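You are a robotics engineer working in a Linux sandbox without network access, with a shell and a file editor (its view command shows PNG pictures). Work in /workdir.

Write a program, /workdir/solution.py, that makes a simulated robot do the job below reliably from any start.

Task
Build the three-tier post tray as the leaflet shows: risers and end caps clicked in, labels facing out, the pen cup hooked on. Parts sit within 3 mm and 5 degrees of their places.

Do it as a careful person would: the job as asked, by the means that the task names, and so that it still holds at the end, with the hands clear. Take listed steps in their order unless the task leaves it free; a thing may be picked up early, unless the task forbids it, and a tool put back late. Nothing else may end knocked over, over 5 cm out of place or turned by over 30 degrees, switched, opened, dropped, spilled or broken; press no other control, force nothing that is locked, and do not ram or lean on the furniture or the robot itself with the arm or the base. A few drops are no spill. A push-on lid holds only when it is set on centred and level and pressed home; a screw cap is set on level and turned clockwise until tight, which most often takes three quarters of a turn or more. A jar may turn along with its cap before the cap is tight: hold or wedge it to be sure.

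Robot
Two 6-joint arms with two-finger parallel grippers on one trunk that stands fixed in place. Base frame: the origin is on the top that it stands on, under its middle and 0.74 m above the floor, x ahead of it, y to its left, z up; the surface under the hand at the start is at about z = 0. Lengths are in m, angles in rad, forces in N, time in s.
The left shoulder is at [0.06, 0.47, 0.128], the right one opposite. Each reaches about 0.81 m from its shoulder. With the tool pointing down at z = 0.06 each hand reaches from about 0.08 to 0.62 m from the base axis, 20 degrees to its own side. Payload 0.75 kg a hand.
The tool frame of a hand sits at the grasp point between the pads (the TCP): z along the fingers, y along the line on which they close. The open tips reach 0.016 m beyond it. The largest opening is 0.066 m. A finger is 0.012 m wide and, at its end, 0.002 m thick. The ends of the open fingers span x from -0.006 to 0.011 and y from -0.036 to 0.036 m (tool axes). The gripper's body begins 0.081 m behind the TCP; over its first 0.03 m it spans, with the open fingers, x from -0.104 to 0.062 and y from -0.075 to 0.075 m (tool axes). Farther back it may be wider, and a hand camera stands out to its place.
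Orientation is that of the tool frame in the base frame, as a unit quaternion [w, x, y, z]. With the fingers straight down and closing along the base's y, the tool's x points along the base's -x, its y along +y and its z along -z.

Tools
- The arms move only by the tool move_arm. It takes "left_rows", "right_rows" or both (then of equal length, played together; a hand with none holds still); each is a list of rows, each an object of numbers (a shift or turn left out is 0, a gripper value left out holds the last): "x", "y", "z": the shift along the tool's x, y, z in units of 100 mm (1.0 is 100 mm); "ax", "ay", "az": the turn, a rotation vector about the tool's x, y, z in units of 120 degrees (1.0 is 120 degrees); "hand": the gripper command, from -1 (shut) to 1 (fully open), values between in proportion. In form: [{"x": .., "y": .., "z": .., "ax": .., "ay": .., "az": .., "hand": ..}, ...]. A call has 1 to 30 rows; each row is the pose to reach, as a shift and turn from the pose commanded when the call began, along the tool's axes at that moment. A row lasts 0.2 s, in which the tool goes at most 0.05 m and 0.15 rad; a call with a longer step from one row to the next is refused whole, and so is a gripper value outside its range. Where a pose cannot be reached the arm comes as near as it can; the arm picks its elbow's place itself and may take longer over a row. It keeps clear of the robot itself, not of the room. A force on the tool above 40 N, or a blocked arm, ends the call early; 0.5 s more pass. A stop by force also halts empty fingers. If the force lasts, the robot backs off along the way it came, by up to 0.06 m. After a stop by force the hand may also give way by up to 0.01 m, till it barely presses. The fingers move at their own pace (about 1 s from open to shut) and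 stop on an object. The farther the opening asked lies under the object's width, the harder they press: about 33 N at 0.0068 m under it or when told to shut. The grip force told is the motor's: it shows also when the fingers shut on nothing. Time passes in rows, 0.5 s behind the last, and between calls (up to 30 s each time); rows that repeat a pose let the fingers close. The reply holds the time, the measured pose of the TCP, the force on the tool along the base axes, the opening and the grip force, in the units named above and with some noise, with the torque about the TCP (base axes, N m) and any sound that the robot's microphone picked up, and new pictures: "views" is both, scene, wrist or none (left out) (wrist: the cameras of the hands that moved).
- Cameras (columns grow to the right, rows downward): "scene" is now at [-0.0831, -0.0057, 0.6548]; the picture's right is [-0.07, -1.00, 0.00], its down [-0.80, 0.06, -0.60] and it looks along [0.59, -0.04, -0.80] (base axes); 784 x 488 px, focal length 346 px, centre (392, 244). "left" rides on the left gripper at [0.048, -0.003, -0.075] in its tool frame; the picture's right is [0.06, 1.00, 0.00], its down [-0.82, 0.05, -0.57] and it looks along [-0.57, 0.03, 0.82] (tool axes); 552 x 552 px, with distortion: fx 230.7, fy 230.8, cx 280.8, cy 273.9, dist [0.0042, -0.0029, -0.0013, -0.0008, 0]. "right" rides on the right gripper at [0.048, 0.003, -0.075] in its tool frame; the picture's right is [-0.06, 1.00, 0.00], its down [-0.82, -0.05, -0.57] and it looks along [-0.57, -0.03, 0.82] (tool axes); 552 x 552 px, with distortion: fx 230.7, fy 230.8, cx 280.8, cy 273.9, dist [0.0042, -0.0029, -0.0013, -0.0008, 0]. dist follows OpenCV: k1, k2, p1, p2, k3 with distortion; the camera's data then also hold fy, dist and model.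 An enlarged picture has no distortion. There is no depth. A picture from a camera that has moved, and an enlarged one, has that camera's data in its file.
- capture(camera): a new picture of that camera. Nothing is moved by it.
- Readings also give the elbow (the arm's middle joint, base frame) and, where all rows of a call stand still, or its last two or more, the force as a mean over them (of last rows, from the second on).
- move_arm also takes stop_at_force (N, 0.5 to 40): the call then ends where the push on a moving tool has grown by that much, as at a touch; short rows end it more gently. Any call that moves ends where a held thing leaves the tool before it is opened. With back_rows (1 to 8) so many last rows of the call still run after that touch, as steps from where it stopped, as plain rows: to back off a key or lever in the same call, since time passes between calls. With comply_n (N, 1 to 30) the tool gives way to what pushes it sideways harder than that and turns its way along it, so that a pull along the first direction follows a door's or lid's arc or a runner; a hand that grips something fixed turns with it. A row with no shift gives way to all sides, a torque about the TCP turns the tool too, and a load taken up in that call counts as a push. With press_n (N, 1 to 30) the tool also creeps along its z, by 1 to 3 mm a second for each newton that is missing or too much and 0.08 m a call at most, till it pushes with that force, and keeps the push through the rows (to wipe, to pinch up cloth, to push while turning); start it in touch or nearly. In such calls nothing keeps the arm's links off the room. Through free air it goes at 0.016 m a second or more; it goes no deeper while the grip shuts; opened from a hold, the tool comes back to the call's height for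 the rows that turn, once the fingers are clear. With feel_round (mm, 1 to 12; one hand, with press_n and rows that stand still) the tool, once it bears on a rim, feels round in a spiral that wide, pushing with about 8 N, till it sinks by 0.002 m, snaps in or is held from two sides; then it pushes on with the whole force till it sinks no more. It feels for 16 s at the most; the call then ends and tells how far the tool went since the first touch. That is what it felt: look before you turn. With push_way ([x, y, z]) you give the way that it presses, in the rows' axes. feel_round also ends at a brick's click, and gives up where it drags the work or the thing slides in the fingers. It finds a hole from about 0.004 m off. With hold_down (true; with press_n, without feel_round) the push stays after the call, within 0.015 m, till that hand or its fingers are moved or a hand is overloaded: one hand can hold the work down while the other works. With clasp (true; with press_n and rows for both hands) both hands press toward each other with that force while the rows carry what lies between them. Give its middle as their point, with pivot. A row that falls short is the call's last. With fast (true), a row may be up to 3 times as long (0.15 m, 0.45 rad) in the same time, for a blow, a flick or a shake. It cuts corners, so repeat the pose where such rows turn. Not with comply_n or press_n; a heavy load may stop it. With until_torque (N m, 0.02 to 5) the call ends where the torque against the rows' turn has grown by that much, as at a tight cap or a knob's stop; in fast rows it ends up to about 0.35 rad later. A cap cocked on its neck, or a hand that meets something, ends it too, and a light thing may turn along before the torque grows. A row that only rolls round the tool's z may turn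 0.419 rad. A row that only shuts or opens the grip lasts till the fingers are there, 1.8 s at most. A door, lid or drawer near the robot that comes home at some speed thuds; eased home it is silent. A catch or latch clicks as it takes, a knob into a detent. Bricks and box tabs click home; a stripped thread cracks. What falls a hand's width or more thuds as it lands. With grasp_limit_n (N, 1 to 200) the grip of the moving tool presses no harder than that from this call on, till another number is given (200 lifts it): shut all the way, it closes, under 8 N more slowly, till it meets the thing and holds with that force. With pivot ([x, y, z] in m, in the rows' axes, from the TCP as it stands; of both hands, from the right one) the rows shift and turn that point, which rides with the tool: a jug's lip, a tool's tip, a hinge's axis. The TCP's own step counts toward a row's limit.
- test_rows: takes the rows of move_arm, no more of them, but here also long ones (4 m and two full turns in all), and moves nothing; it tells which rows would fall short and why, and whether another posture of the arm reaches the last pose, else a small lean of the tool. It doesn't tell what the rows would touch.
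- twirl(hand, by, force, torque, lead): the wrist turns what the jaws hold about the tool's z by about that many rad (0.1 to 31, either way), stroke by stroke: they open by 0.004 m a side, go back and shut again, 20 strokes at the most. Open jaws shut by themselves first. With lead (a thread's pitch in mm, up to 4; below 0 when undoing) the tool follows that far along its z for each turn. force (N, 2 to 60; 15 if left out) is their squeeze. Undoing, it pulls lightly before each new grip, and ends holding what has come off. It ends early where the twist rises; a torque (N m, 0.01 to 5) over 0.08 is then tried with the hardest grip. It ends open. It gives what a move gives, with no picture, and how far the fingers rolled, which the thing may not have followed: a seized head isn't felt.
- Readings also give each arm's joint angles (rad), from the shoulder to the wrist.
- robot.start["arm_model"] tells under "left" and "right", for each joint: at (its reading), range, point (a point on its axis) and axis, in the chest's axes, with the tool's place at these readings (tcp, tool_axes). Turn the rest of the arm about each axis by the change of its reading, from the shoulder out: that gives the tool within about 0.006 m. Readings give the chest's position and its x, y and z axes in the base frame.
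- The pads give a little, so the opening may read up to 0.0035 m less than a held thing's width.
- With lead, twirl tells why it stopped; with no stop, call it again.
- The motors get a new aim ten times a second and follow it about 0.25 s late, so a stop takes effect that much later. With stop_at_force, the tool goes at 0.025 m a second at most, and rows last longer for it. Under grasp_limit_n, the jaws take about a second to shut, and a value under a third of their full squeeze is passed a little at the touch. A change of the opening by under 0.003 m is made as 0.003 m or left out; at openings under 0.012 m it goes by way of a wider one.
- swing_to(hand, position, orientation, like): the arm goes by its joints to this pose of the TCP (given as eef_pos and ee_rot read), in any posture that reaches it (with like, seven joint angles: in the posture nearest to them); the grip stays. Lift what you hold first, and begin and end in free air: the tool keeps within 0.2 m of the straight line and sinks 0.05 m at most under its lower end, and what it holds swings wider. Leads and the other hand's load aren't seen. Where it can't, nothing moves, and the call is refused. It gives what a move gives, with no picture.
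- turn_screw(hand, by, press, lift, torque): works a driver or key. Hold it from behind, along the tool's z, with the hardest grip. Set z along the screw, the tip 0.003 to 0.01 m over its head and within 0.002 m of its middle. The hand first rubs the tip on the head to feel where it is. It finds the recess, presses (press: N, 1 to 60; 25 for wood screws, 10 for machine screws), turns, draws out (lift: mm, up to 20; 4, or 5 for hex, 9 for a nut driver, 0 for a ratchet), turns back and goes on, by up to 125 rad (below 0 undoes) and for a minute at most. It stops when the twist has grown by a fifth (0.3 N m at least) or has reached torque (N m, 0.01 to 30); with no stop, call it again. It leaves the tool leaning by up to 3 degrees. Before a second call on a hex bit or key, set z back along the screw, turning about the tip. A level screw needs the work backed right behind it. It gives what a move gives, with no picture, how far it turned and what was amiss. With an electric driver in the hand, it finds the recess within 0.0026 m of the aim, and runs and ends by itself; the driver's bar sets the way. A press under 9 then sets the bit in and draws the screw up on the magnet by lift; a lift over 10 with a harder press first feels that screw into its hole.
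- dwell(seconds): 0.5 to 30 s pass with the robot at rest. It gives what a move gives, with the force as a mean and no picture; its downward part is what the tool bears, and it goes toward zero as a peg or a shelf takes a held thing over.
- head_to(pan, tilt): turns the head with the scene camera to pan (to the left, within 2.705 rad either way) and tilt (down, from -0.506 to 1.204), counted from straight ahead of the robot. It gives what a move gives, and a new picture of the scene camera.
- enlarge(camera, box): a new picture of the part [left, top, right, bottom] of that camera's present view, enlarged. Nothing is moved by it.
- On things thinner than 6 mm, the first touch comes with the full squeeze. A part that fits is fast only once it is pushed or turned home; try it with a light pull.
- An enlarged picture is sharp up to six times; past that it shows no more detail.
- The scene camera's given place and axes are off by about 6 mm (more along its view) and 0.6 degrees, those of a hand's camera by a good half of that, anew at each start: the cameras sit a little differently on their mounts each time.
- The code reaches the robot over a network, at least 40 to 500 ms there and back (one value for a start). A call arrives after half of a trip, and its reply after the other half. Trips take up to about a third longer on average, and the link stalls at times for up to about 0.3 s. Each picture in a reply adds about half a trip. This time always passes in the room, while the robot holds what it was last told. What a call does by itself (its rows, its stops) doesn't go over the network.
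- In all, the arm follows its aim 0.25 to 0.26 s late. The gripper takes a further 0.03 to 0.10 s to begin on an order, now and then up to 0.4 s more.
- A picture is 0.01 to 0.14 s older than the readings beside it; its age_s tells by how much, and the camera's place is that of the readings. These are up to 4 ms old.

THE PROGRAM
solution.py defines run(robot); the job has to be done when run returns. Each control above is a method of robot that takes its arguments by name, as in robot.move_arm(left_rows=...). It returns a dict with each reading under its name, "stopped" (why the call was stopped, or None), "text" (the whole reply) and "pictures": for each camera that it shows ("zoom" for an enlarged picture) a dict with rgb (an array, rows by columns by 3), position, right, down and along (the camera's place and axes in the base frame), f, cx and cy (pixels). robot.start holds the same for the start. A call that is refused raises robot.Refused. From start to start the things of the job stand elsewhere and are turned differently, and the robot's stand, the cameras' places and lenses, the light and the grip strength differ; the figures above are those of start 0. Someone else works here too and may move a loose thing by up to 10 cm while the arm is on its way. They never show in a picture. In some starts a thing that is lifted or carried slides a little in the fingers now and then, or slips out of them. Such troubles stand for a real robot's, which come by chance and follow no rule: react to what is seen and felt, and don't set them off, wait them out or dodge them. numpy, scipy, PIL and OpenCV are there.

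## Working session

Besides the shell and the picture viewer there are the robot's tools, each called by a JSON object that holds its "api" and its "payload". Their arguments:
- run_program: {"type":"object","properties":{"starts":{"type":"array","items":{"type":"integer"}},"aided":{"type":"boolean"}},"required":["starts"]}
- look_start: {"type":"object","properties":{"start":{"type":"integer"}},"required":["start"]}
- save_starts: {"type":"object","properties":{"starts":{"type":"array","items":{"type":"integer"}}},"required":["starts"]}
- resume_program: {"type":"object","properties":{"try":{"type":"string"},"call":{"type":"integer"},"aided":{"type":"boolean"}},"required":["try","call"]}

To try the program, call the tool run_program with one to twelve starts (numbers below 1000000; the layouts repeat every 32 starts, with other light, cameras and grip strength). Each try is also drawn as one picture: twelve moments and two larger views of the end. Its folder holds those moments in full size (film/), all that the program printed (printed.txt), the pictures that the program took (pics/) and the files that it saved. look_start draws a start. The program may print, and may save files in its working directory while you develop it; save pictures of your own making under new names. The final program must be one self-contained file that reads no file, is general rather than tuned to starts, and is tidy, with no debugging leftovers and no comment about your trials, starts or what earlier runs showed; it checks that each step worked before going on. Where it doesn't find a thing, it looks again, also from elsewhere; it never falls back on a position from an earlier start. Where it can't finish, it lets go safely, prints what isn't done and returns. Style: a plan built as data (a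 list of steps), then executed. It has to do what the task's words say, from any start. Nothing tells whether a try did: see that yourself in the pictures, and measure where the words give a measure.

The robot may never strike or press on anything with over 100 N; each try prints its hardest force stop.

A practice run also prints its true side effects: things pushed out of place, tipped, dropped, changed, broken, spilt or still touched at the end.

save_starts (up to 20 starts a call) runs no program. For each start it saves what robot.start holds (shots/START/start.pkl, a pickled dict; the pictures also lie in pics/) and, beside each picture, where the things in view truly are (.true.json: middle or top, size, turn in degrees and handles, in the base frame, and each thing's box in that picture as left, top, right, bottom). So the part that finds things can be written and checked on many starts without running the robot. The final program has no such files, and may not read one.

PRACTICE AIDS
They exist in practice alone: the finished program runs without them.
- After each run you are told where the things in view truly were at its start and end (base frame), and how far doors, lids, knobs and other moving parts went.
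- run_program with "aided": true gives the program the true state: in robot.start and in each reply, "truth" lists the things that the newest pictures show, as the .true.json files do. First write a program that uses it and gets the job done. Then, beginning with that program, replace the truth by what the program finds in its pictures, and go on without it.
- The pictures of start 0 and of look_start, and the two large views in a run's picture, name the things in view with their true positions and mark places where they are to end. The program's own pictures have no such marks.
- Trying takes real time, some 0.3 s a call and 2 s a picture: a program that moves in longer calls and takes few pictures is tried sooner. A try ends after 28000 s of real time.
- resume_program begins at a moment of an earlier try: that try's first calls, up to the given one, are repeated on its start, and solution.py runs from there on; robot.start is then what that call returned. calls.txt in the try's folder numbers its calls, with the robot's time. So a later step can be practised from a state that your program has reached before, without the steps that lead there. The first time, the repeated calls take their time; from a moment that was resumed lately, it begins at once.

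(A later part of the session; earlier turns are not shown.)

```bash
cd /workdir && cat src/i_skills.py
```

```text
# ---------------------------------------------------------------- taking, fitting and pressing parts

def peek(cell, point, offsets):
    """Brings a hand's camera to one of the offsets from a point, looking at it; returns the view from there."""
    turns = np.array([rz(yaw * DEG) @ ry(math.pi - slant) for yaw in range(0, 360, 15) for slant in (-0.3, 0, 0.3, 0.6)])
    best = None
    for arm in cell.arms:
        tools = np.repeat(turns[None], len(offsets), 0)
        tools[..., :3, 3] = point + np.array(offsets)[:, None] - turns[:, :3, :3] @ arm.lens[:3, 3]
        x, y, z = np.einsum("oi,otij->jot", -np.array(offsets), (tools @ arm.lens)[..., :3, :3])
        aside = np.hypot(x, y + 0.3 * z) / np.maximum(z, 1e-3)
        found = first_free(cell, arm, tools, ease(arm, tools) + np.where(aside < 0.55, 4 * aside ** 2, np.inf), [WIDEST],
                           need=0.03)
        if found and (not best or found[0] < best[0]):
            best = found[0], arm, tools[found[1]]
    if best:
        cell.travel(best[1], best[1].reach(best[2]), WIDEST)
    return best and cell.capture(best[1])


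def settle(arm, goal, keys=((0, 0, 0),), slack=(1.3, 1.3), axes=np.eye(4), tries=6):
    """Corrects the hand until the key points (in its frame) lie within the slack (mm along the axes) of the goal's."""
    for _ in range(tries):
        miss = (apply(arm.hand.world, keys) - apply(goal, keys)) @ axes[:3, :3] / MM
        good = np.linalg.norm(miss[:, :2] / slack, axis=1).max() < 1 and np.abs(miss[:, 2]).max() < 2
        if good and norm(rotvec(inv(goal) @ arm.hand.world)) < 1.2 * DEG:
            break
        arm.move(goal)


def take(cell, part, grasp, wary=True):
    """Grips the part, lifts it and looks how it lies in the hand."""
    arm, world = grasp.arm, cell.world

    def goal(height):
        return shift(z=height) @ part.world @ grasp.start @ grasp.tool

    def look():
        (due, share), = cell.look(arm, part)
        log("  look", due, share, twist(inv(arm.hand.world) @ goal(0)) * U6)
        if due > 8 and share < (0.2 if wary else 0.08):
            raise Stopped(f"the {part.name} is not where it was")

    cell.travel(arm, arm.reach(goal(HOVER[2])), grasp.opening)
    look()
    settle(arm, goal(0.018), slack=(2, 2), tries=3)
    look()
    settle(arm, goal(0), slack=(1.5, 1.5), tries=3)
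    look()
    off = twist(inv(arm.hand.world) @ goal(0)) * (1, 0, 1, 0, 1, 0)
    if norm(off[:3]) > 0.003:
        settle(arm, goal(0), tries=3)
        off = twist(inv(arm.hand.world) @ goal(0)) * (1, 0, 1, 0, 1, 0)
    part.origin = part.world, part.parent
    arm.grip(0)
    log("  grip", arm.opening, arm.squeeze)
    if not max(grasp.width - 0.004, 0.0007) < arm.opening < grasp.width + 0.003:
        raise Stopped(f"the fingers missed the {part.name}")
    world.put(part, arm.hand.world @ untwist(off) @ inv(grasp.tool), arm.hand,
              np.array([0.8 * MM, 0.3 * MM, 0.8 * MM, 0.5 * DEG, 1.2 * DEG, 0.5 * DEG]) * (3 if part.kind is TRAY else 1),
              arm.hand.world)
    arm.held, arm.grasp, arm.gripped = part, grasp, arm.opening
    arm.move(shift(*HOVER) @ arm.hand.world, learn=0)
    arm.load = float(np.clip(-arm.force[2] - 4.5, 0, 7)) / 9.81 if part.kind is TRAY else 0.02
    observe(cell, arm)


def observe(cell, arm, *others):
    """Checks that the hand still has its part, and looks how it lies there and where the other things are."""
    part, world = arm.held, cell.world
    if not arm.holding:
        raise Stopped(f"the {part.name} has slipped out")
    views = [cell.capture(arm)]
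    if part.kind in (TRAY, CUP, DIVIDER):
        views.append(cell.close_up(part, *others))
    before, best = world.saved(), None
    for slide, swing in ((0.3, 0.4), (5, 8)):
        world.restore(before)
        world.loosen(part, np.array([slide * MM, 0, slide * MM, 0, swing * DEG, 0]), arm.hand.world)
        (due, share), *rest = cell.fit(views, [part, *others])
        log("  held", slide, due, share, rest, twist(part.local @ arm.grasp.tool) * U6)
        if not best or share > 1.15 * best[0] + 0.03:
            best = share, world.saved(), rest
    world.restore(best[1])
    return best[2]


def let_go(cell, arm, where, carrier):
    part, tool = arm.held, inv(arm.held.local)
    arm.grip(arm.grasp.opening)
    arm.held = None
    cell.world.put(part, where, carrier, doubt(1.2, 1.5, 1.2, 0.8))
    arm.move(shift(*HOVER) @ where @ tool)


def misfit(part, carrier, seat):
    """Where the part's key points are from their seats, in mm along the carrier's axes."""
    keys = np.array(part.kind.keys) * MM
    misses = [apply(inv(carrier.world) @ part.world @ turn, keys) - apply(seat, keys) for turn in part.kind.turns]
    return min(misses, key=norm) / MM


def insert(cell, arm, carrier, seat, rounds=0):
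    """Lowers the held part into its seat on the carrier, pushes it home and lets go."""
    part, grasp = arm.held, arm.grasp
    kind, entry, clicks = part.kind, part.kind.entry * MM, cell.link.clicks
    tools = carrier.world @ seat @ np.array(kind.turns) @ inv(part.local)
    lift = kind.approach(carrier.world)
    found = first_free(cell, arm, tools, ease(arm, tools, kind.tilt, lift), [grasp.opening, grasp.width + 0.004], [part],
                       lift, 1e-5)
    if not found:
        raise Blocked(f"no room for the hand where the {part.name} goes")
    turn, aside = kind.turns[found[1][0]], np.zeros(2)

    def goal(height):
        return carrier.world @ shift(*aside, height) @ seat @ turn @ inv(part.local)

    def line_up(height, wider):
        settle(arm, goal(height), apply(part.local, np.array(kind.keys) * MM), np.multiply(kind.slack, wider),
               carrier.world, 3 if wider > 1 else 7)

    def look():
        (due, share), = observe(cell, arm, carrier)
        log("  seat", misfit(part, carrier, seat).ravel())
        if due > 25 and share < 0.12:
            raise Stopped(f"the {carrier.name} is not where it was")

    def entered():
        log("  down", misfit(part, carrier, seat).ravel(), arm.force)
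        return misfit(part, carrier, seat)[:, 2].max() < kind.entry - 4.5

    def tip():
        return arm.hand.world[:3, 3] if kind is TRAY else apply(carrier.world @ seat, np.mean(kind.keys, axis=0) * MM)

    cell.travel(arm, arm.reach(shift(*lift) @ goal(0)))
    look()
    for attempt in range(4 * rounds, 4 * rounds + 4):
        aside = (attempt > 2) * np.multiply(kind.slack, (math.cos(2.4 * attempt), math.sin(2.4 * attempt))) * 1.2 * MM
        line_up(entry + 0.007, 2)
        look()
        line_up(entry + 0.003, 1)
        log("  lined", misfit(part, carrier, seat).ravel())
        arm.move(goal(entry - 0.003), learn=0, gap=0.002)
        if not entered():
            arm.move(goal(entry - 0.007), learn=0, gap=0.002)
        if not entered():
            arm.push((1, 2, 3), tip())
        if entered():
            arm.move(goal(-0.002), learn=0, gap=0.004)
            look()
            if entered():
                break
        else:
            look()
    else:
        arm.move(goal(lift[2]))
        arm.move(shift(*lift) @ goal(0))
        raise Stopped(f"the {part.name} does not go in")
    if kind.push and cell.link.clicks == clicks:
        arm.push(kind.push * np.array([0.3, 0.6, 0.8, 1]), tip())
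        log("  pushed", misfit(part, carrier, seat).ravel(), arm.force)
        arm.relax()
    part.clicked = cell.link.clicks > clicks
    let_go(cell, arm, carrier.world @ seat @ turn, carrier)
    log("  after", cell.look(arm, part), misfit(part, carrier, seat).ravel())


def press(cell, part, force):
    """Presses a riser down by its shoulder, or a cap by its top, with the fingertips until it clicks."""
    opening, upright = 0.0085 * (part.kind is RISER), np.sign(part.world[2, 2])
    point = np.array([0, 0, upright * RISER_LENGTH / 2 * MM if opening else part.shape.most[2]])
    holds = np.array([shift(*point) @ (np.eye(4) if upright > 0 else OVER) @ turn @ ry(math.pi - slant) @
                      shift(-0.0012 - 0.004 * min(slant / 0.15, 1), 0, -0.0167) for slant in np.arange(9) * 0.1 for turn in SPINS])
    tools, best, clicks = shift(z=0.004) @ part.world @ holds, None, cell.link.clicks
    for arm in cell.arms:
        found = first_free(cell, arm, tools, ease(arm, tools, 0, 0.02 * UP), [opening], [part], 0.02 * UP)
        if found and (not best or found[0] < best[0]):
            best = found[0], arm, holds[found[1]]
    if not best:
        raise Stopped(f"no hand gets at the {part.name}")
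    _, arm, hold = best
    wider = opening + 0.008 * (opening > 0)
    cell.travel(arm, arm.reach(shift(z=0.02) @ part.world @ hold), wider)
    cell.look(arm, part)
    settle(arm, shift(z=0.014 if opening else 0.005) @ part.world @ hold, [(0, 0, 0.0167)], (1, 1))
    arm.move(shift(z=0.003 if opening else 0) @ part.world @ hold, learn=0, gap=0.004)
    if opening:
        arm.grip(opening)
    joints = arm.reach(part.world @ hold)
    for push in np.arange(6, force + 1, 6):
        arm.push([push], apply(part.world, point), joints)
        log("  press", push, twist(inv(part.world @ hold) @ arm.hand.world) * U6, arm.force, arm.opening)
        if cell.link.clicks > clicks:
            part.clicked = True
            break
    arm.relax(wider)
    arm.move(shift(z=0.025) @ part.world @ hold, wider)


def set_down(cell, arm, where):
    """Lays the held part on the table."""
    part = arm.held
    tools = where @ np.array(part.kind.turns) @ inv(part.local)
    found = first_free(cell, arm, tools, ease(arm, tools, part.kind.tilt), [arm.grasp.opening], [part], need=-0.003)
    if not found:
        raise Blocked(f"no room for the hand where the {part.name} is to lie")
    where = where @ part.kind.turns[found[1][0]]

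    def goal(height):
        return shift(z=height) @ where @ inv(part.local)

    cell.travel(arm, arm.reach(goal(0.025)))
    observe(cell, arm)
    settle(arm, goal(0.01), slack=(3, 3), tries=2)
    arm.move(goal(-0.0015), learn=0, gap=0.004)
    if apply(part.world, part.shape.hull)[:, 2].min() > 0.001:
        arm.move(goal(-0.0015), gap=0.004)
    where = shift(*(part.middle - apply(where, part.shape.middle))[:2]) @ where
    let_go(cell, arm, where, None)
    cell.world.loosen(part, doubt(2, 0, 0, 2))
    log("  laid", cell.look(arm, part), twist(part.world) * U6)
```

```bash
cd /workdir && cat src/j_job.py
```

```text
# ---------------------------------------------------------------- the plan

@dataclass
class Step:
    """Fit a part whose name begins so into a seat on the carrier; with no carrier, set it out on the table."""

    what: str
    carrier: str = None
    seat: np.ndarray = None
    part: Part = None
    done: bool = False


def leaflet_steps():
    label, tier = place(0, -78.5, 8), place(z=TRAY_HEIGHT + RISER_LENGTH)

    def risers(tray):
        return [Step("riser", tray, place(x, y, TRAY_HEIGHT + RISER_LENGTH / 2)) for x, y in BOSSES]

    return [
        Step("black tray"),
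        *risers("black tray"), Step("green label", "black tray", label),
        Step("blue tray", "black tray", tier),
        *risers("blue tray"), Step("yellow label", "blue tray", label),
        Step("orange tray", "blue tray", tier),
        Step("red label", "orange tray", label), *(Step("divider", "orange tray", place(x, 0, 3)) for x in GUIDES),
        Step("pen cup", "orange tray", place(135.8, 0, TRAY_HEIGHT - 67.4)),
        *(Step("end cap", "orange tray", place(x, y, TRAY_HEIGHT)) for x, y in BOSSES),
    ]


# ---------------------------------------------------------------- carrying the plan out

BETWEEN_THE_ARMS = place(265, 40, FOOT_HEIGHT, -25)
ATTEMPTS = 10


class Job:
    def __init__(self, robot):
        self.cell = Cell(robot)
        self.world, self.parts = self.cell.world, self.cell.parts
        self.site = self.reserved = self.trouble = None
        self.shaken = False

    def prepare(self):
        """Parks the arms, finds all things, ties the cameras to the arms and chooses where to build."""
        cell = self.cell
        cell.link.call("head_to", pan=0.0, tilt=0.95)
        self.review()
        for arm in cell.arms:
            match, lens = arm.find_fingers(cell.capture(arm))
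            log("fingers", match, twist(inv(arm.lens) @ lens) * U6)
            if match > 0.4:
                arm.camera.local = lens
        missing = [part.name for part in self.parts.values() if not part.known and part.shape.radius > 0.05]
        if missing:
            raise Stopped("not found: " + ", ".join(missing))
        for name in ("rack", "stand"):
            view = peek(cell, self.parts[name].middle, RING[::3] * 0.08 + 0.25 * UP)
            if view:
                log("peek", name, cell.fit([view], [self.parts[name]]))
        self.choose_site()
        return True

    def loose(self):
        return [part for part in self.cell.movables if part.kind is not TRAY]

    def choose_site(self):
        tray, loose = self.parts["black tray"], self.loose()
        fixed, small = floor_without(self.cell, [tray, *loose]), [Floor([footprint(part)]) for part in loose]
        moves = lattice((-60, -90, -35), (60, 90, 35), 5)
        sites = np.array([shift(x * MM, y * MM) @ BETWEEN_THE_ARMS @ rz(turn * DEG) for x, y, turn in moves])
        points = tray.shape.dots[tray.shape.dots[:, 2] < 0.001]
        points = np.vstack([cv2.convexHull(tray.shape.hull[:, :2].astype(np.float32))[:, 0], points[::4, :2],
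                            points[np.abs(points[:, 1]) > 0.079, :2]])
        points = points @ sites[:, :2, :2].transpose(0, 2, 1) + sites[:, None, :2, 3]
        prices = ((moves / (30, 45, 20)) ** 2).sum(1) + (0.015 / np.maximum(fixed.room(points) - 0.008, 1e-4)) ** 2
        prices += sum(1.0 * (floor.room(points) < 0.03) for floor in small)
        self.site = sites[prices.argmin()]
        self.reserved = [footprint(tray, self.site)]
        log("site", moves[prices.argmin()], prices.min(), fixed.room(points[prices.argmin()]))

    def review(self):
        """With both arms parked, looks over the table, checks what has changed and finds what is lost."""
        cell = self.cell
        for arm in cell.arms:
            if not arm.parked:
                cell.travel(arm, PARKED, WIDEST)
        view = cell.capture()
        for part in self.parts.values():
            if part.known and part.parent is None and self.stirred(part, view):
                check(cell, part)
        for part in list(self.parts.values()):
            if part.lost:
                self.find(part)
        cell.fit([view], [])
        sketch = Sketch(cell, view, 2)
        for part in self.world.things:
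            part.backdrop = sketch

    def stirred(self, part, view):
        """Whether the overview has changed where it showed a thing."""
        if part.backdrop is None:
            return True
        then = part.backdrop
        at = (then.which == then.things.index(part)) & view.clear(then.pixels)
        pixels = then.pixels[at]
        if len(pixels):
            now = view.render(self.world.things, pixels)[0]
            pixels = pixels[now == self.world.things.index(part)]
        if len(pixels) < 4:
            return False
        gaps = np.linalg.norm(tone(view.sample(view.tones(0.8), pixels)) - tone(view.sample(then.view.tones(0.8), pixels)), axis=1)
        return (gaps > 2.5).mean() > (0.04 if part.shape.radius > 0.09 else 0.2)

    def find(self, part):
        """Looks for a lost thing from the head, then with the hands' cameras."""
        cell = self.cell
        if back_in_place(cell, part) or search(cell, part, cell.overview):
            log("found", part.name, twist(part.world) * U6)
            if part.kind is FIXED:
                for rider in [thing for thing in self.world.things if thing.parent is part]:
                    check(cell, rider)
        elif cell.board.known and part.searches < 2:
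            part.searches += 1
            spots = [np.array([x, y, 0]) for x in (0.47, 0.2) for y in (0, -0.28, 0.28)]
            for spot in sorted(spots, key=lambda spot: norm(spot - part.middle)):
                view = peek(cell, spot, np.vstack([RING[::2] * 0.1 + height * UP for height in (0.26, 0.36)]))
                if view:
                    cell.fit([view], [])
                    if search(cell, part, view):
                        break
            log("searched", part.name, part.lost, twist(part.world) * U6)
            for arm in cell.arms:
                cell.travel(arm, PARKED, WIDEST)

    def read(self, label):
        """Makes sure which face of a label bears the text."""
        for side in (1, -1):
            if not label.read:
                ways = [apply(pose(label.world[:3, :3]), (x, y * side, 0)) for x in (-0.04, 0, 0.04) for y in (0.1, -0.1)]
                view = peek(self.cell, label.middle, [way + height * UP for way in ways[::1 if side > 0 else 2]
                                                      for height in (0.15, 0.2)])
                if view:
                    self.cell.fit([view], [label])
                    read_label(self.cell, label, self.cell.enlarge(view, apply(label.world, label.shape.corners), 3))
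        if not label.read:
            raise Stopped(f"the {label.name}'s text does not show")

    def lay(self, part, grasp, wary):
        log("== lay", part.name, grasp.arm.side, twist(grasp.tool) * U6, grasp.cost, twist(grasp.end) * U6)
        part.moves += 1
        take(self.cell, part, grasp, wary)
        set_down(self.cell, grasp.arm, grasp.end)

    def goal(self, part):
        """Where a part will end, or one like it."""
        where, steps = np.eye(4), leaflet_steps()
        step = next(step for step in steps[::-1] if part.name.startswith(step.what))
        while step.carrier:
            where = step.seat @ where
            step = next(each for each in steps if each.what == step.carrier)
        return (self.parts["black tray"].world if self.parts["black tray"].fitted else self.site) @ where

    def shift_aside(self, part, wary, goal, fitting=True):
        """Lays a part down where it is better to take, or else first moves a neighbour that is in the hand's way."""
        grasp = way_round(self.cell, part, goal, self.reserved, fitting)
        if grasp:
            return self.lay(part, grasp, wary)
        near = [other for other in self.loose() if 0 < norm(other.middle - part.middle) < part.shape.radius + 0.12]
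        for other in near:
            other.lost = True
        helps = near and way_round(self.cell, part, goal, self.reserved, fitting)
        for other in near:
            other.lost = False
        for other in sorted(near if helps else [], key=lambda other: norm(other.middle - part.middle)):
            reserved = self.reserved + [part.middle + RING * (part.shape.radius + 0.06)]
            grasp = way_round(self.cell, other, self.goal(other), reserved, True)
            if grasp:
                return self.lay(other, grasp, wary)
        raise Blocked(f"no hand gets at the {part.name}")

    def set_out(self, step, wary):
        """Clears the site and sets the bottom tray on it."""
        tray = step.part = self.parts[step.what]
        off = twist(inv(self.site) @ tray.world)
        if norm(off[:2]) < 0.012 and abs(off[5]) < 7 * DEG:
            tray.fitted = True
            return True
        near = [part for part in self.loose() if Floor(self.reserved).room(footprint(part)) < 0.025]
        for part in near:
            grasp = way_round(self.cell, part, self.goal(part), self.reserved, True)
            if grasp:
                return self.lay(part, grasp, wary)
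        if near:
            return self.shift_aside(near[0], wary, self.goal(near[0]))
        if floor_without(self.cell, [tray]).room(apply(self.site, tray.shape.dots)) < 0.008:
            return self.choose_site()
        grasp = choose_grasp(self.cell, tray, [self.site])
        return self.lay(tray, grasp, wary) if grasp else self.shift_aside(tray, wary, self.site, False)

    def seated(self, step):
        """Looks at the step's part and tells whether it sits in its seat."""
        part, carrier = step.part, self.parts[step.carrier]
        (due, share), _ = self.cell.watch(part, carrier)
        miss = misfit(part, carrier, step.seat)
        log("  seated", due, share, miss.ravel())
        if due > 10 and share < 0.12 and not part.clicked:
            part.lost = True
        return part.known and (part.clicked or np.abs(miss).max() < 2.6)

    def fit(self, step, wary, rounds):
        """Does the next thing toward getting a part into the step's seat; tells whether it is there."""
        cell, carrier = self.cell, self.parts[step.carrier]
        if not carrier.known:
            raise Stopped(f"the {carrier.name} is not in sight")
        part, goal = step.part, carrier.world @ step.seat
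        if part and part.known and part.parent is carrier:
            if part.kind in (RISER, CAP) and not part.clicked:
                press(cell, part, 30)
            if self.seated(step):
                part.fitted = part.clicked or part.kind not in (RISER, CAP)
                if part.fitted:
                    turn = min(part.kind.turns, key=lambda turn: norm(twist(inv(goal @ turn) @ part.world)))
                    if part.clicked:
                        self.world.put(part, goal @ turn, carrier, doubt(0.3, 0.3, 0.4, 0))
                return part.fitted
            if part.known:
                self.world.put(part, part.world, None, doubt(2, 2, 2, 2))
            return False
        parts = [part for part in self.world.things if part.name.startswith(step.what) and not part.fitted]
        if not parts:
            raise Stopped(f"no {step.what} is in sight")
        parts.sort(key=lambda part: norm(part.middle - goal[:3, 3]))
        parts = [part for part in parts if part.parent is None] + [part for part in parts if part.parent][:3]
        if not parts[0].read:
            return self.read(parts[0])
        grasps = [(choose_grasp(cell, part, [goal], fitting=True), part) for part in parts]
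        grasp, step.part = min(grasps, key=lambda pair: pair[0].cost - 3 * (pair[1].parent is None) if pair[0] else np.inf)
        if not grasp:
            return self.shift_aside(step.part, wary, goal)
        detour = grasp.cost > 5 and way_round(cell, step.part, goal, self.reserved, True)
        if detour and detour.cost + 1 + step.part.moves < grasp.cost:
            return self.lay(step.part, detour, wary)
        log("== fit", step.part.name, grasp.arm.side, twist(grasp.tool) * U6, grasp.opening, grasp.cost)
        take(cell, step.part, grasp, wary)
        insert(cell, grasp.arm, carrier, step.seat, rounds)

    def recover(self):
        """After a mishap: frees the hands of what they no longer hold and draws them up."""
        for arm in self.cell.arms:
            if not arm.anchored:
                arm.anchor()
            if arm.held and not arm.holding:
                log("dropped", arm.held.name, arm.opening)
                self.world.put(arm.held, arm.held.world, None, np.zeros(6))
                arm.held.lost, arm.held = True, None
            if not arm.held and not arm.parked:
                arm.grip(min(arm.opening + 0.01, WIDEST))
                arm.move(shift(z=0.02) @ arm.hand.world, learn=0)

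    def put_away(self, arm):
        """Lays down what a hand holds, wherever there is room."""
        part = arm.held
        poses, prices = free_poses(self.cell, part, self.reserved)
        poses, prices = np.vstack([poses.reshape(-1, 4, 4), [part.origin[0]]]), np.append(prices, 3)
        tools = poses[:, None] @ np.array(part.kind.turns) @ inv(part.local)
        found = first_free(self.cell, arm, tools, ease(arm, tools, part.kind.tilt) + prices[:, None], [arm.grasp.opening],
                           [part], need=-0.003)
        set_down(self.cell, arm, poses[found[1][0]] if found else part.origin[0])

    def advance(self, step, troubles):
        """One move toward a step; tells whether the step is done."""
        arm = next((arm for arm in self.cell.arms if arm.held), None)
        if arm and arm.held is step.part and step.carrier and troubles % 3 and not isinstance(self.trouble, Blocked):
            return insert(self.cell, arm, self.parts[step.carrier], step.seat, troubles)
        if arm:
            return self.put_away(arm)
        self.review()
        return self.fit(step, troubles < 2, troubles) if step.carrier else self.set_out(step, troubles < 2)

    def persist(self, action):
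        """Repeats an action until it reports success, recovering from mishaps; tells whether it did."""
        troubles, self.trouble = 0, None
        for _ in range(3 * ATTEMPTS):
            try:
                if self.trouble and self.shaken:
                    self.shaken = False
                    self.recover()
                if action(troubles):
                    return True
            except (Stopped, self.cell.link.robot.Refused) as trouble:
                print("Trouble:", trouble)
                troubles, self.trouble, self.shaken = troubles + 1, trouble, True
                if troubles == ATTEMPTS:
                    break
        return False

    def hands_clear(self, _):
        arm = next((arm for arm in self.cell.arms if arm.held), None)
        if arm:
            return self.put_away(arm)
        for arm in self.cell.arms:
            self.cell.travel(arm, PARKED, WIDEST)
        return True


def run(robot):
    steps, job = leaflet_steps(), Job(robot)
    if job.persist(lambda _: job.prepare()):
        for step in steps:
            step.done = job.persist(lambda troubles: job.advance(step, troubles))
            log("#### step", step.what, step.done)
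            if not step.done and step.what.endswith(("tray", "riser")):
                break
    job.persist(job.hands_clear)
    undone = [step.what + (f" on the {step.carrier}" if step.carrier else "") for step in steps if not step.done]
    print("Not done: " + "; ".join(undone) if undone else "The post tray is built.")
```

```bash
cd /workdir && ls runs | tail -20 && ls runs/015_start1 | grep -v ^ov | head -20; grep -n "Trouble\|#### step\|==" runs/015_start1/log.txt | cut -c1-170 | head -70
```

```text
014_start18
014_start19
014_start2
014_start24
014_start27
014_start3
014_start9
015_start0
015_start1
015_start12
015_start14
015_start15
015_start16
015_start18
015_start2
015_start3
015_start4
015_start6
015_start9
016_start4
calls.txt
film
film.png
log.pkl
log.txt
pics
printed.txt
solution.py
77:#39 == lay pen cup left [0.0 0.0 58.0 0.0 174.3 0.0] 4.2957 [95.5 270.0 0.0 0.0 0.0 180.0]
87:#60 == lay black tray left [-0.0 78.5 27.0 0.0 180.0 0.0] 0.7959 [275.0 65.0 3.0 0.0 0.0 -20.0]
98:#81 #### step black tray True
99:#82 == fit riser 6 left [0.0 0.0 16.0 0.0 151.4 0.0] 0.036 0.8098
127:#120 #### step riser True
128:#122 == fit riser 5 left [0.0 0.0 16.0 0.0 157.1 0.0] 0.036 0.7736
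153:#150 #### step riser True
154:#151 == fit riser 4 left [0.0 0.0 16.0 0.0 157.1 0.0] 0.036 0.7889
179:#179 #### step riser True
180:#180 == fit riser 3 left [0.0 0.0 16.0 0.0 157.1 0.0] 0.036 0.7904
208:#218 #### step riser True
209:#220 == fit green label right [0.0 -0.0 25.0 -180.0 0.0 0.0] 0.028 1.138
233:#247 #### step green label True
234:#248 == fit blue tray left [-111.5 -0.0 27.0 -127.3 127.3 0.0] 0.023 1.2436
259:#279 #### step blue tray True
260:#280 == fit riser 2 left [0.0 0.0 16.0 0.0 145.6 0.0] 0.036 0.8693
285:#308 #### step riser True
286:#309 == fit riser 1 left [0.0 0.0 16.0 0.0 157.1 0.0] 0.036 0.7552
311:#337 #### step riser True
312:#338 == fit riser 7 left [0.0 0.0 16.0 0.0 157.1 0.0] 0.036 0.7479
339:#376 #### step riser True
340:#378 == fit riser 8 left [0.0 0.0 16.0 0.0 157.1 0.0] 0.036 0.7704
365:#409 #### step riser True
367:#415 == fit yellow label right [1.6 -0.0 24.7 -176.4 0.0 35.8] 0.028 1.4824
391:#447 #### step yellow label True
392:#448 == fit orange tray right [-0.8 -78.5 25.0 0.0 174.3 0.0] 0.023 2.131
442:#523 Trouble: the orange tray does not go in
450:#537 Trouble: the right arm stopped: stopped in row 2 (right hand): the force on the tool passed its limit at 40 N (the readings are from after the stop); the command
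454:#541 Trouble: the blue tray is not where it was
455:#541 Trouble: no room for the hand where the orange tray is to lie
456:#541 Trouble: no room for the hand where the orange tray is to lie
457:#541 Trouble: no room for the hand where the orange tray is to lie
458:#541 Trouble: no room for the hand where the orange tray is to lie
459:#541 Trouble: no room for the hand where the orange tray is to lie
460:#541 Trouble: no room for the hand where the orange tray is to lie
461:#541 Trouble: no room for the hand where the orange tray is to lie
462:#541 #### step orange tray False
463:#541 Trouble: no room for the hand where the orange tray is to lie
464:#541 Trouble: no room for the hand where the orange tray is to lie
465:#541 Trouble: no room for the hand where the orange tray is to lie
466:#541 Trouble: no room for the hand where the orange tray is to lie
467:#541 Trouble: no room for the hand where the orange tray is to lie
468:#541 Trouble: no room for the hand where the orange tray is to lie
469:#541 Trouble: no room for the hand where the orange tray is to lie
470:#541 Trouble: no room for the hand where the orange tray is to lie
471:#541 Trouble: no room for the hand where the orange tray is to lie
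472:#541 Trouble: no room for the hand where the orange tray is to lie
```

```bash
cd /workdir && sed -n 392,455p runs/015_start1/log.txt | cut -c1-220; ls runs/015_start1 | grep ov04[5-9] | tr '\n' ' '
```

```text
#448 == fit orange tray right [-0.8 -78.5 25.0 0.0 174.3 0.0] 0.023 2.131
#450   look 96.3766 0.3411 [4.9 1.9 38.5 -0.6 0.0 0.2]
#452   look 109.6326 0.3944 [0.3 -0.9 17.8 -0.0 -0.0 0.3]
#454   look 116.5432 0.4249 [-1.4 -0.2 0.2 -0.2 0.0 0.1]
#455   grip 0.003 32.4
#458   held 0.3 659.3519 0.1025 [] [-1.4 0.0 0.2 -0.0 0.0 0.0]
#458   held 5 667.1139 0.1587 [] [-5.3 6.4 -11.7 12.1 3.5 0.3]
#461   held 0.3 390.3725 0.2436 [[96.95, 0.25]] [-6.6 6.0 -8.4 11.2 -1.4 0.7]
#461   held 5 392.832 0.2522 [[95.55, 0.25]] [-4.2 6.3 -15.1 11.9 -3.5 0.9]
#461   seat [2.1 2.9 46.2 1.4 2.8 48.8 2.9 2.0 21.3 3.6 2.1 18.7]
#466   held 0.3 388.8497 0.2234 [[101.86, 0.24]] [-5.8 5.9 -9.0 10.9 -4.2 0.8]
#466   held 5 392.9588 0.2561 [[101.2, 0.25]] [-6.4 5.9 -17.1 11.0 -4.7 0.8]
#466   seat [0.5 0.3 28.7 1.0 0.3 30.2 1.4 1.5 17.6 0.8 1.5 16.2]
#473   lined [-0.7 0.9 17.1 -0.9 0.9 18.2 -0.9 0.4 18.7 -0.7 0.5 17.6]
#474   down [-0.8 0.8 17.2 -0.8 0.8 20.2 -0.8 0.7 20.7 -0.8 0.7 17.6] [-0.5 1.1 18.5]
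#475   down [-0.8 0.6 17.4 -0.6 0.6 21.2 -0.6 1.1 21.3 -0.8 1.2 17.5] [-0.8 0.6 20.3]
#476   down [-0.7 0.6 17.6 -0.5 0.5 21.5 -0.5 1.0 21.2 -0.7 1.1 17.3] [0.7 3.8 11.5]
#478   held 0.3 402.5674 0.201 [[104.03, 0.25]] [-4.1 5.9 -9.6 10.7 -8.3 1.2]
#478   held 5 409.9276 0.2598 [[105.04, 0.26]] [-5.0 5.9 -17.8 10.8 -9.5 1.3]
#478   seat [-0.5 -1.9 28.4 1.5 -2.0 32.8 2.2 2.5 14.6 0.2 2.6 10.2]
#481   held 0.3 408.0085 0.2479 [[108.52, 0.25]] [-2.5 5.7 -9.6 10.5 -12.4 1.5]
#481   held 5 413.4946 0.28 [[109.18, 0.26]] [-2.9 5.7 -15.7 10.5 -13.0 1.6]
#481   seat [-0.9 -0.5 28.4 0.3 -0.5 28.9 0.9 1.9 11.8 -0.2 1.9 11.3]
#488   lined [0.5 0.0 13.0 0.6 0.0 12.7 0.6 0.2 12.2 0.5 0.2 12.4]
#489   down [0.2 -0.5 13.0 0.3 -0.5 14.6 0.3 -0.3 13.9 0.2 -0.3 12.3] [4.0 7.0 6.9]
#490   down [0.1 0.0 12.8 0.2 0.0 14.7 0.2 0.3 14.1 0.1 0.3 12.2] [-3.1 -7.2 13.5]
#491   down [0.2 -0.2 12.8 0.4 -0.2 14.6 0.4 0.1 14.0 0.2 0.1 12.3] [-2.3 -4.3 7.0]
#493   held 0.3 406.0808 0.27 [[114.67, 0.23]] [-1.9 5.6 -9.9 10.3 -14.0 1.7]
#493   held 5 408.6454 0.2779 [[114.68, 0.21]] [-2.6 5.6 -14.1 10.4 -14.1 1.7]
#493   seat [2.3 -2.4 18.1 3.7 -2.5 20.9 3.8 0.4 14.4 2.4 0.4 11.6]
#498   held 0.3 405.8408 0.3015 [[117.87, 0.23]] [-1.3 5.4 -10.3 10.2 -15.0 1.8]
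#498   held 5 407.916 0.305 [[117.56, 0.24]] [-1.1 5.4 -13.2 10.2 -15.0 1.8]
#498   seat [1.1 -1.2 17.2 1.4 -1.2 16.7 1.4 -0.6 12.8 1.1 -0.5 13.3]
#499   lined [0.9 -0.7 14.1 0.9 -0.7 14.7 0.9 -0.7 15.5 0.9 -0.7 15.0]
#500   down [0.8 -0.7 14.1 0.9 -0.7 15.3 0.9 -0.5 16.1 0.8 -0.5 14.9] [0.9 -2.5 12.1]
#501   down [0.7 -0.6 14.2 1.0 -0.6 16.3 1.0 -0.2 17.1 0.7 -0.2 15.0] [1.0 -2.0 17.8]
#502   down [0.9 -0.8 14.2 0.8 -0.8 16.1 0.8 -0.9 16.6 0.9 -0.9 14.8] [-0.2 2.5 6.1]
#504   held 0.3 412.8522 0.2689 [[120.5, 0.24]] [-0.2 5.3 -10.4 10.0 -16.8 1.9]
#504   held 5 413.3933 0.28 [[120.5, 0.24]] [0.7 5.3 -14.2 10.1 -17.0 2.0]
#504   seat [1.0 -2.9 18.7 2.3 -3.0 20.9 2.4 -0.3 14.9 1.1 -0.3 12.7]
#509   held 0.3 410.692 0.2661 [[122.92, 0.19]] [0.4 5.3 -10.4 9.9 -17.8 2.1]
#509   held 5 412.1343 0.264 [[122.08, 0.2]] [2.7 5.3 -12.4 9.9 -18.3 2.1]
#509   seat [1.8 -1.3 18.1 2.5 -1.3 17.7 2.5 0.2 14.0 1.8 0.2 14.4]
#516   lined [1.4 -0.0 15.8 1.5 -0.0 15.7 1.5 0.2 15.8 1.4 0.2 15.9]
#517   down [1.4 -0.1 15.9 1.5 -0.1 17.2 1.5 0.1 17.2 1.4 0.1 15.9] [-1.5 -11.3 19.7]
#518   down [1.2 0.2 15.9 1.3 0.1 18.0 1.3 0.3 18.1 1.2 0.4 16.1] [-2.3 -10.6 20.9]
#519   down [1.4 -0.0 16.2 1.5 -0.0 18.2 1.5 0.2 18.0 1.4 0.2 16.0] [-2.6 -5.9 12.6]
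#521   held 0.3 416.3376 0.2339 [[124.14, 0.18]] [0.8 5.2 -10.3 9.8 -18.8 2.1]
#521   held 5 417.2661 0.232 [[123.15, 0.19]] [2.9 5.2 -11.3 9.8 -19.2 2.2]
#521   seat [2.2 -1.5 17.9 3.0 -1.5 20.1 3.1 0.1 16.4 2.3 0.1 14.1]
#523 Trouble: the orange tray does not go in
#526   held 0.3 406.0327 0.2932 [[124.72, 0.24]] [1.1 5.1 -10.3 9.7 -19.3 2.2]
#526   held 5 405.1809 0.2836 [[123.67, 0.24]] [2.3 5.1 -5.0 9.7 -19.7 2.2]
#526   seat [-6.3 5.0 36.6 -8.9 4.9 38.5 -8.8 -0.1 35.7 -6.2 -0.1 33.9]
#531   held 0.3 418.5663 0.2263 [[126.87, 0.18]] [1.5 5.0 -9.9 9.6 -21.2 2.3]
#531   held 5 414.7202 0.255 [[126.95, 0.2]] [-1.8 5.0 -1.8 9.5 -21.5 2.3]
#531   seat [-7.1 2.5 30.0 -9.1 2.5 32.4 -8.9 -1.2 24.3 -7.0 -1.2 21.9]
#537    t=745 stopped in row 2 (right hand): the force on the tool passed its limit at 40 N (the readings are from after the stop); the commanded pose is now the measured one
#537 Trouble: the right arm stopped: stopped in row 2 (right hand): the force on the tool passed its limit at 40 N (the readings are from after the stop); the commanded pose is now the measured one
#541   held 0.3 409.0475 0.2472 [[134.38, 0.08]] [1.9 5.0 -9.9 9.5 -22.4 2.4]
#541   held 5 408.61 0.2719 [[131.39, 0.08]] [-0.7 5.0 -1.9 9.5 -23.0 2.4]
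#541   seat [4.3 -3.5 16.3 4.8 -3.7 10.0 4.9 -2.9 5.9 4.4 -2.8 12.2]
#541 Trouble: the blue tray is not where it was
#541 Trouble: no room for the hand where the orange tray is to lie
ov0450_0.jpg ov0452_0.jpg ov0454_0.jpg ov0458_0.jpg ov0458_1.jpg ov0461_0.jpg ov0461_1.jpg ov0466_0.jpg ov0466_1.jpg ov0478_0.jpg ov0478_1.jpg ov0481_0.jpg ov0481_1.jpg ov0493_0.jpg ov0493_1.jpg ov0498_0.jpg ov0498_1.jpg 
```

View /workdir/runs/015_start1/film.png

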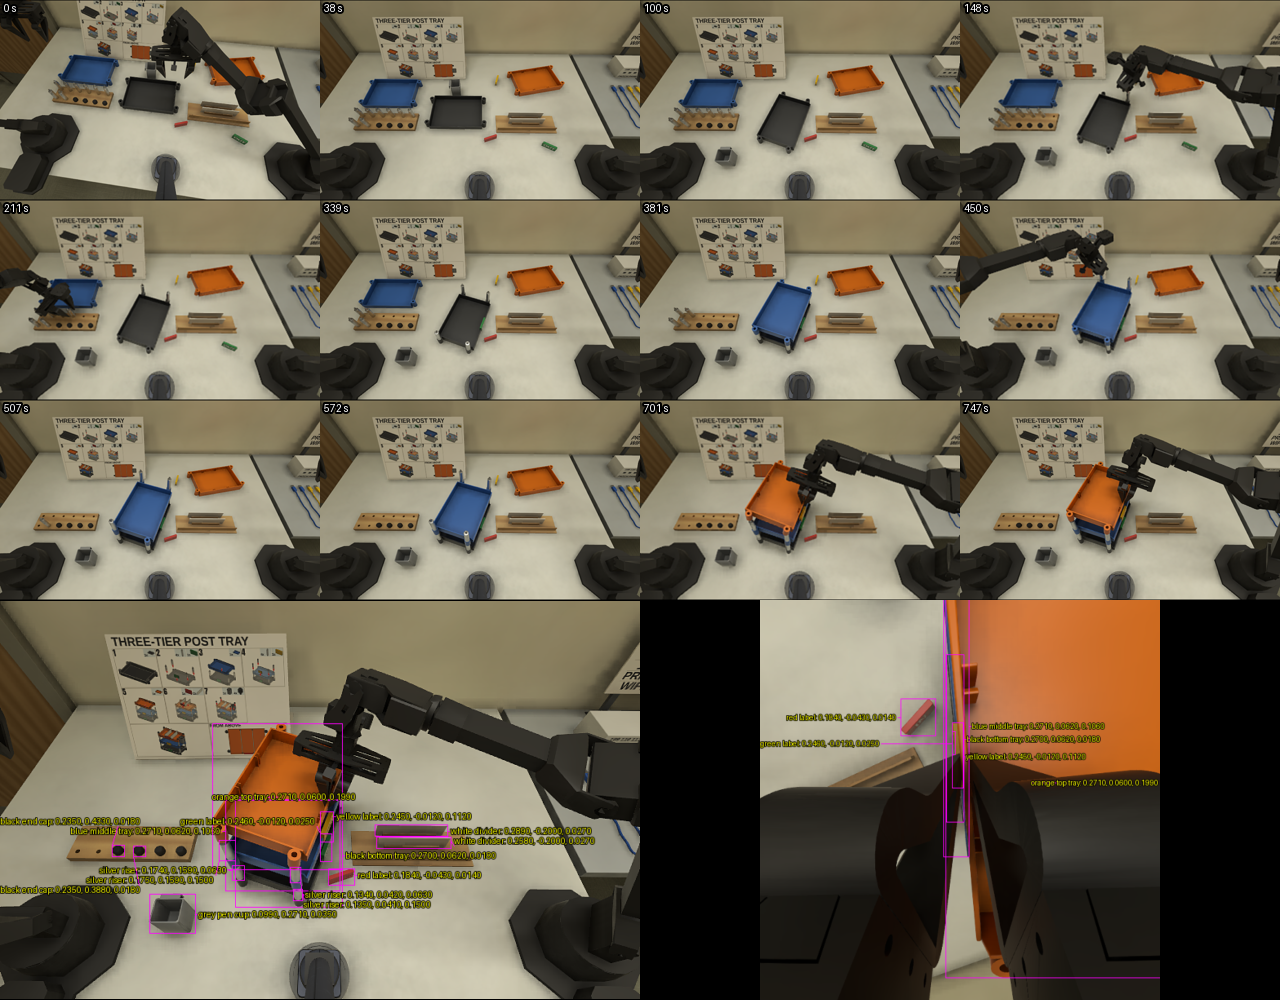

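```bash
cd /workdir && cat dev/mont.py; python3 dev/mont.py /tmp/m.jpg 3 620 runs/015_start1/ov0454_0.jpg runs/015_start1/ov0458_0.jpg runs/015_start1/ov0458_1.jpg runs/015_start1/ov0461_0.jpg runs/015_start1/ov0461_1.jpg runs/015_start1/ov0493_1.jpg
```

```text
import sys
from PIL import Image, ImageDraw
def mont(fs,out='pics/m0.png',cols=4,w=440):
    ims=[Image.open(f).convert('RGB') for f in fs]
    h=max(int(i.height*w/i.width) for i in ims)
    W=Image.new('RGB',(w*min(cols,len(ims)),h*((len(ims)+cols-1)//cols)))
    for k,(i,f) in enumerate(zip(ims,fs)):
        i=i.resize((w,int(i.height*w/i.width)),Image.LANCZOS)
        ImageDraw.Draw(i).text((4,4),'/'.join(f.split('/')[-3:]).replace('pics/',''),fill=(255,0,255))
        W.paste(i,((k%cols)*w,(k//cols)*h))
    W.save(out)
if __name__=='__main__':
    mont(sys.argv[4:],sys.argv[1],int(sys.argv[2]),int(sys.argv[3]))
```

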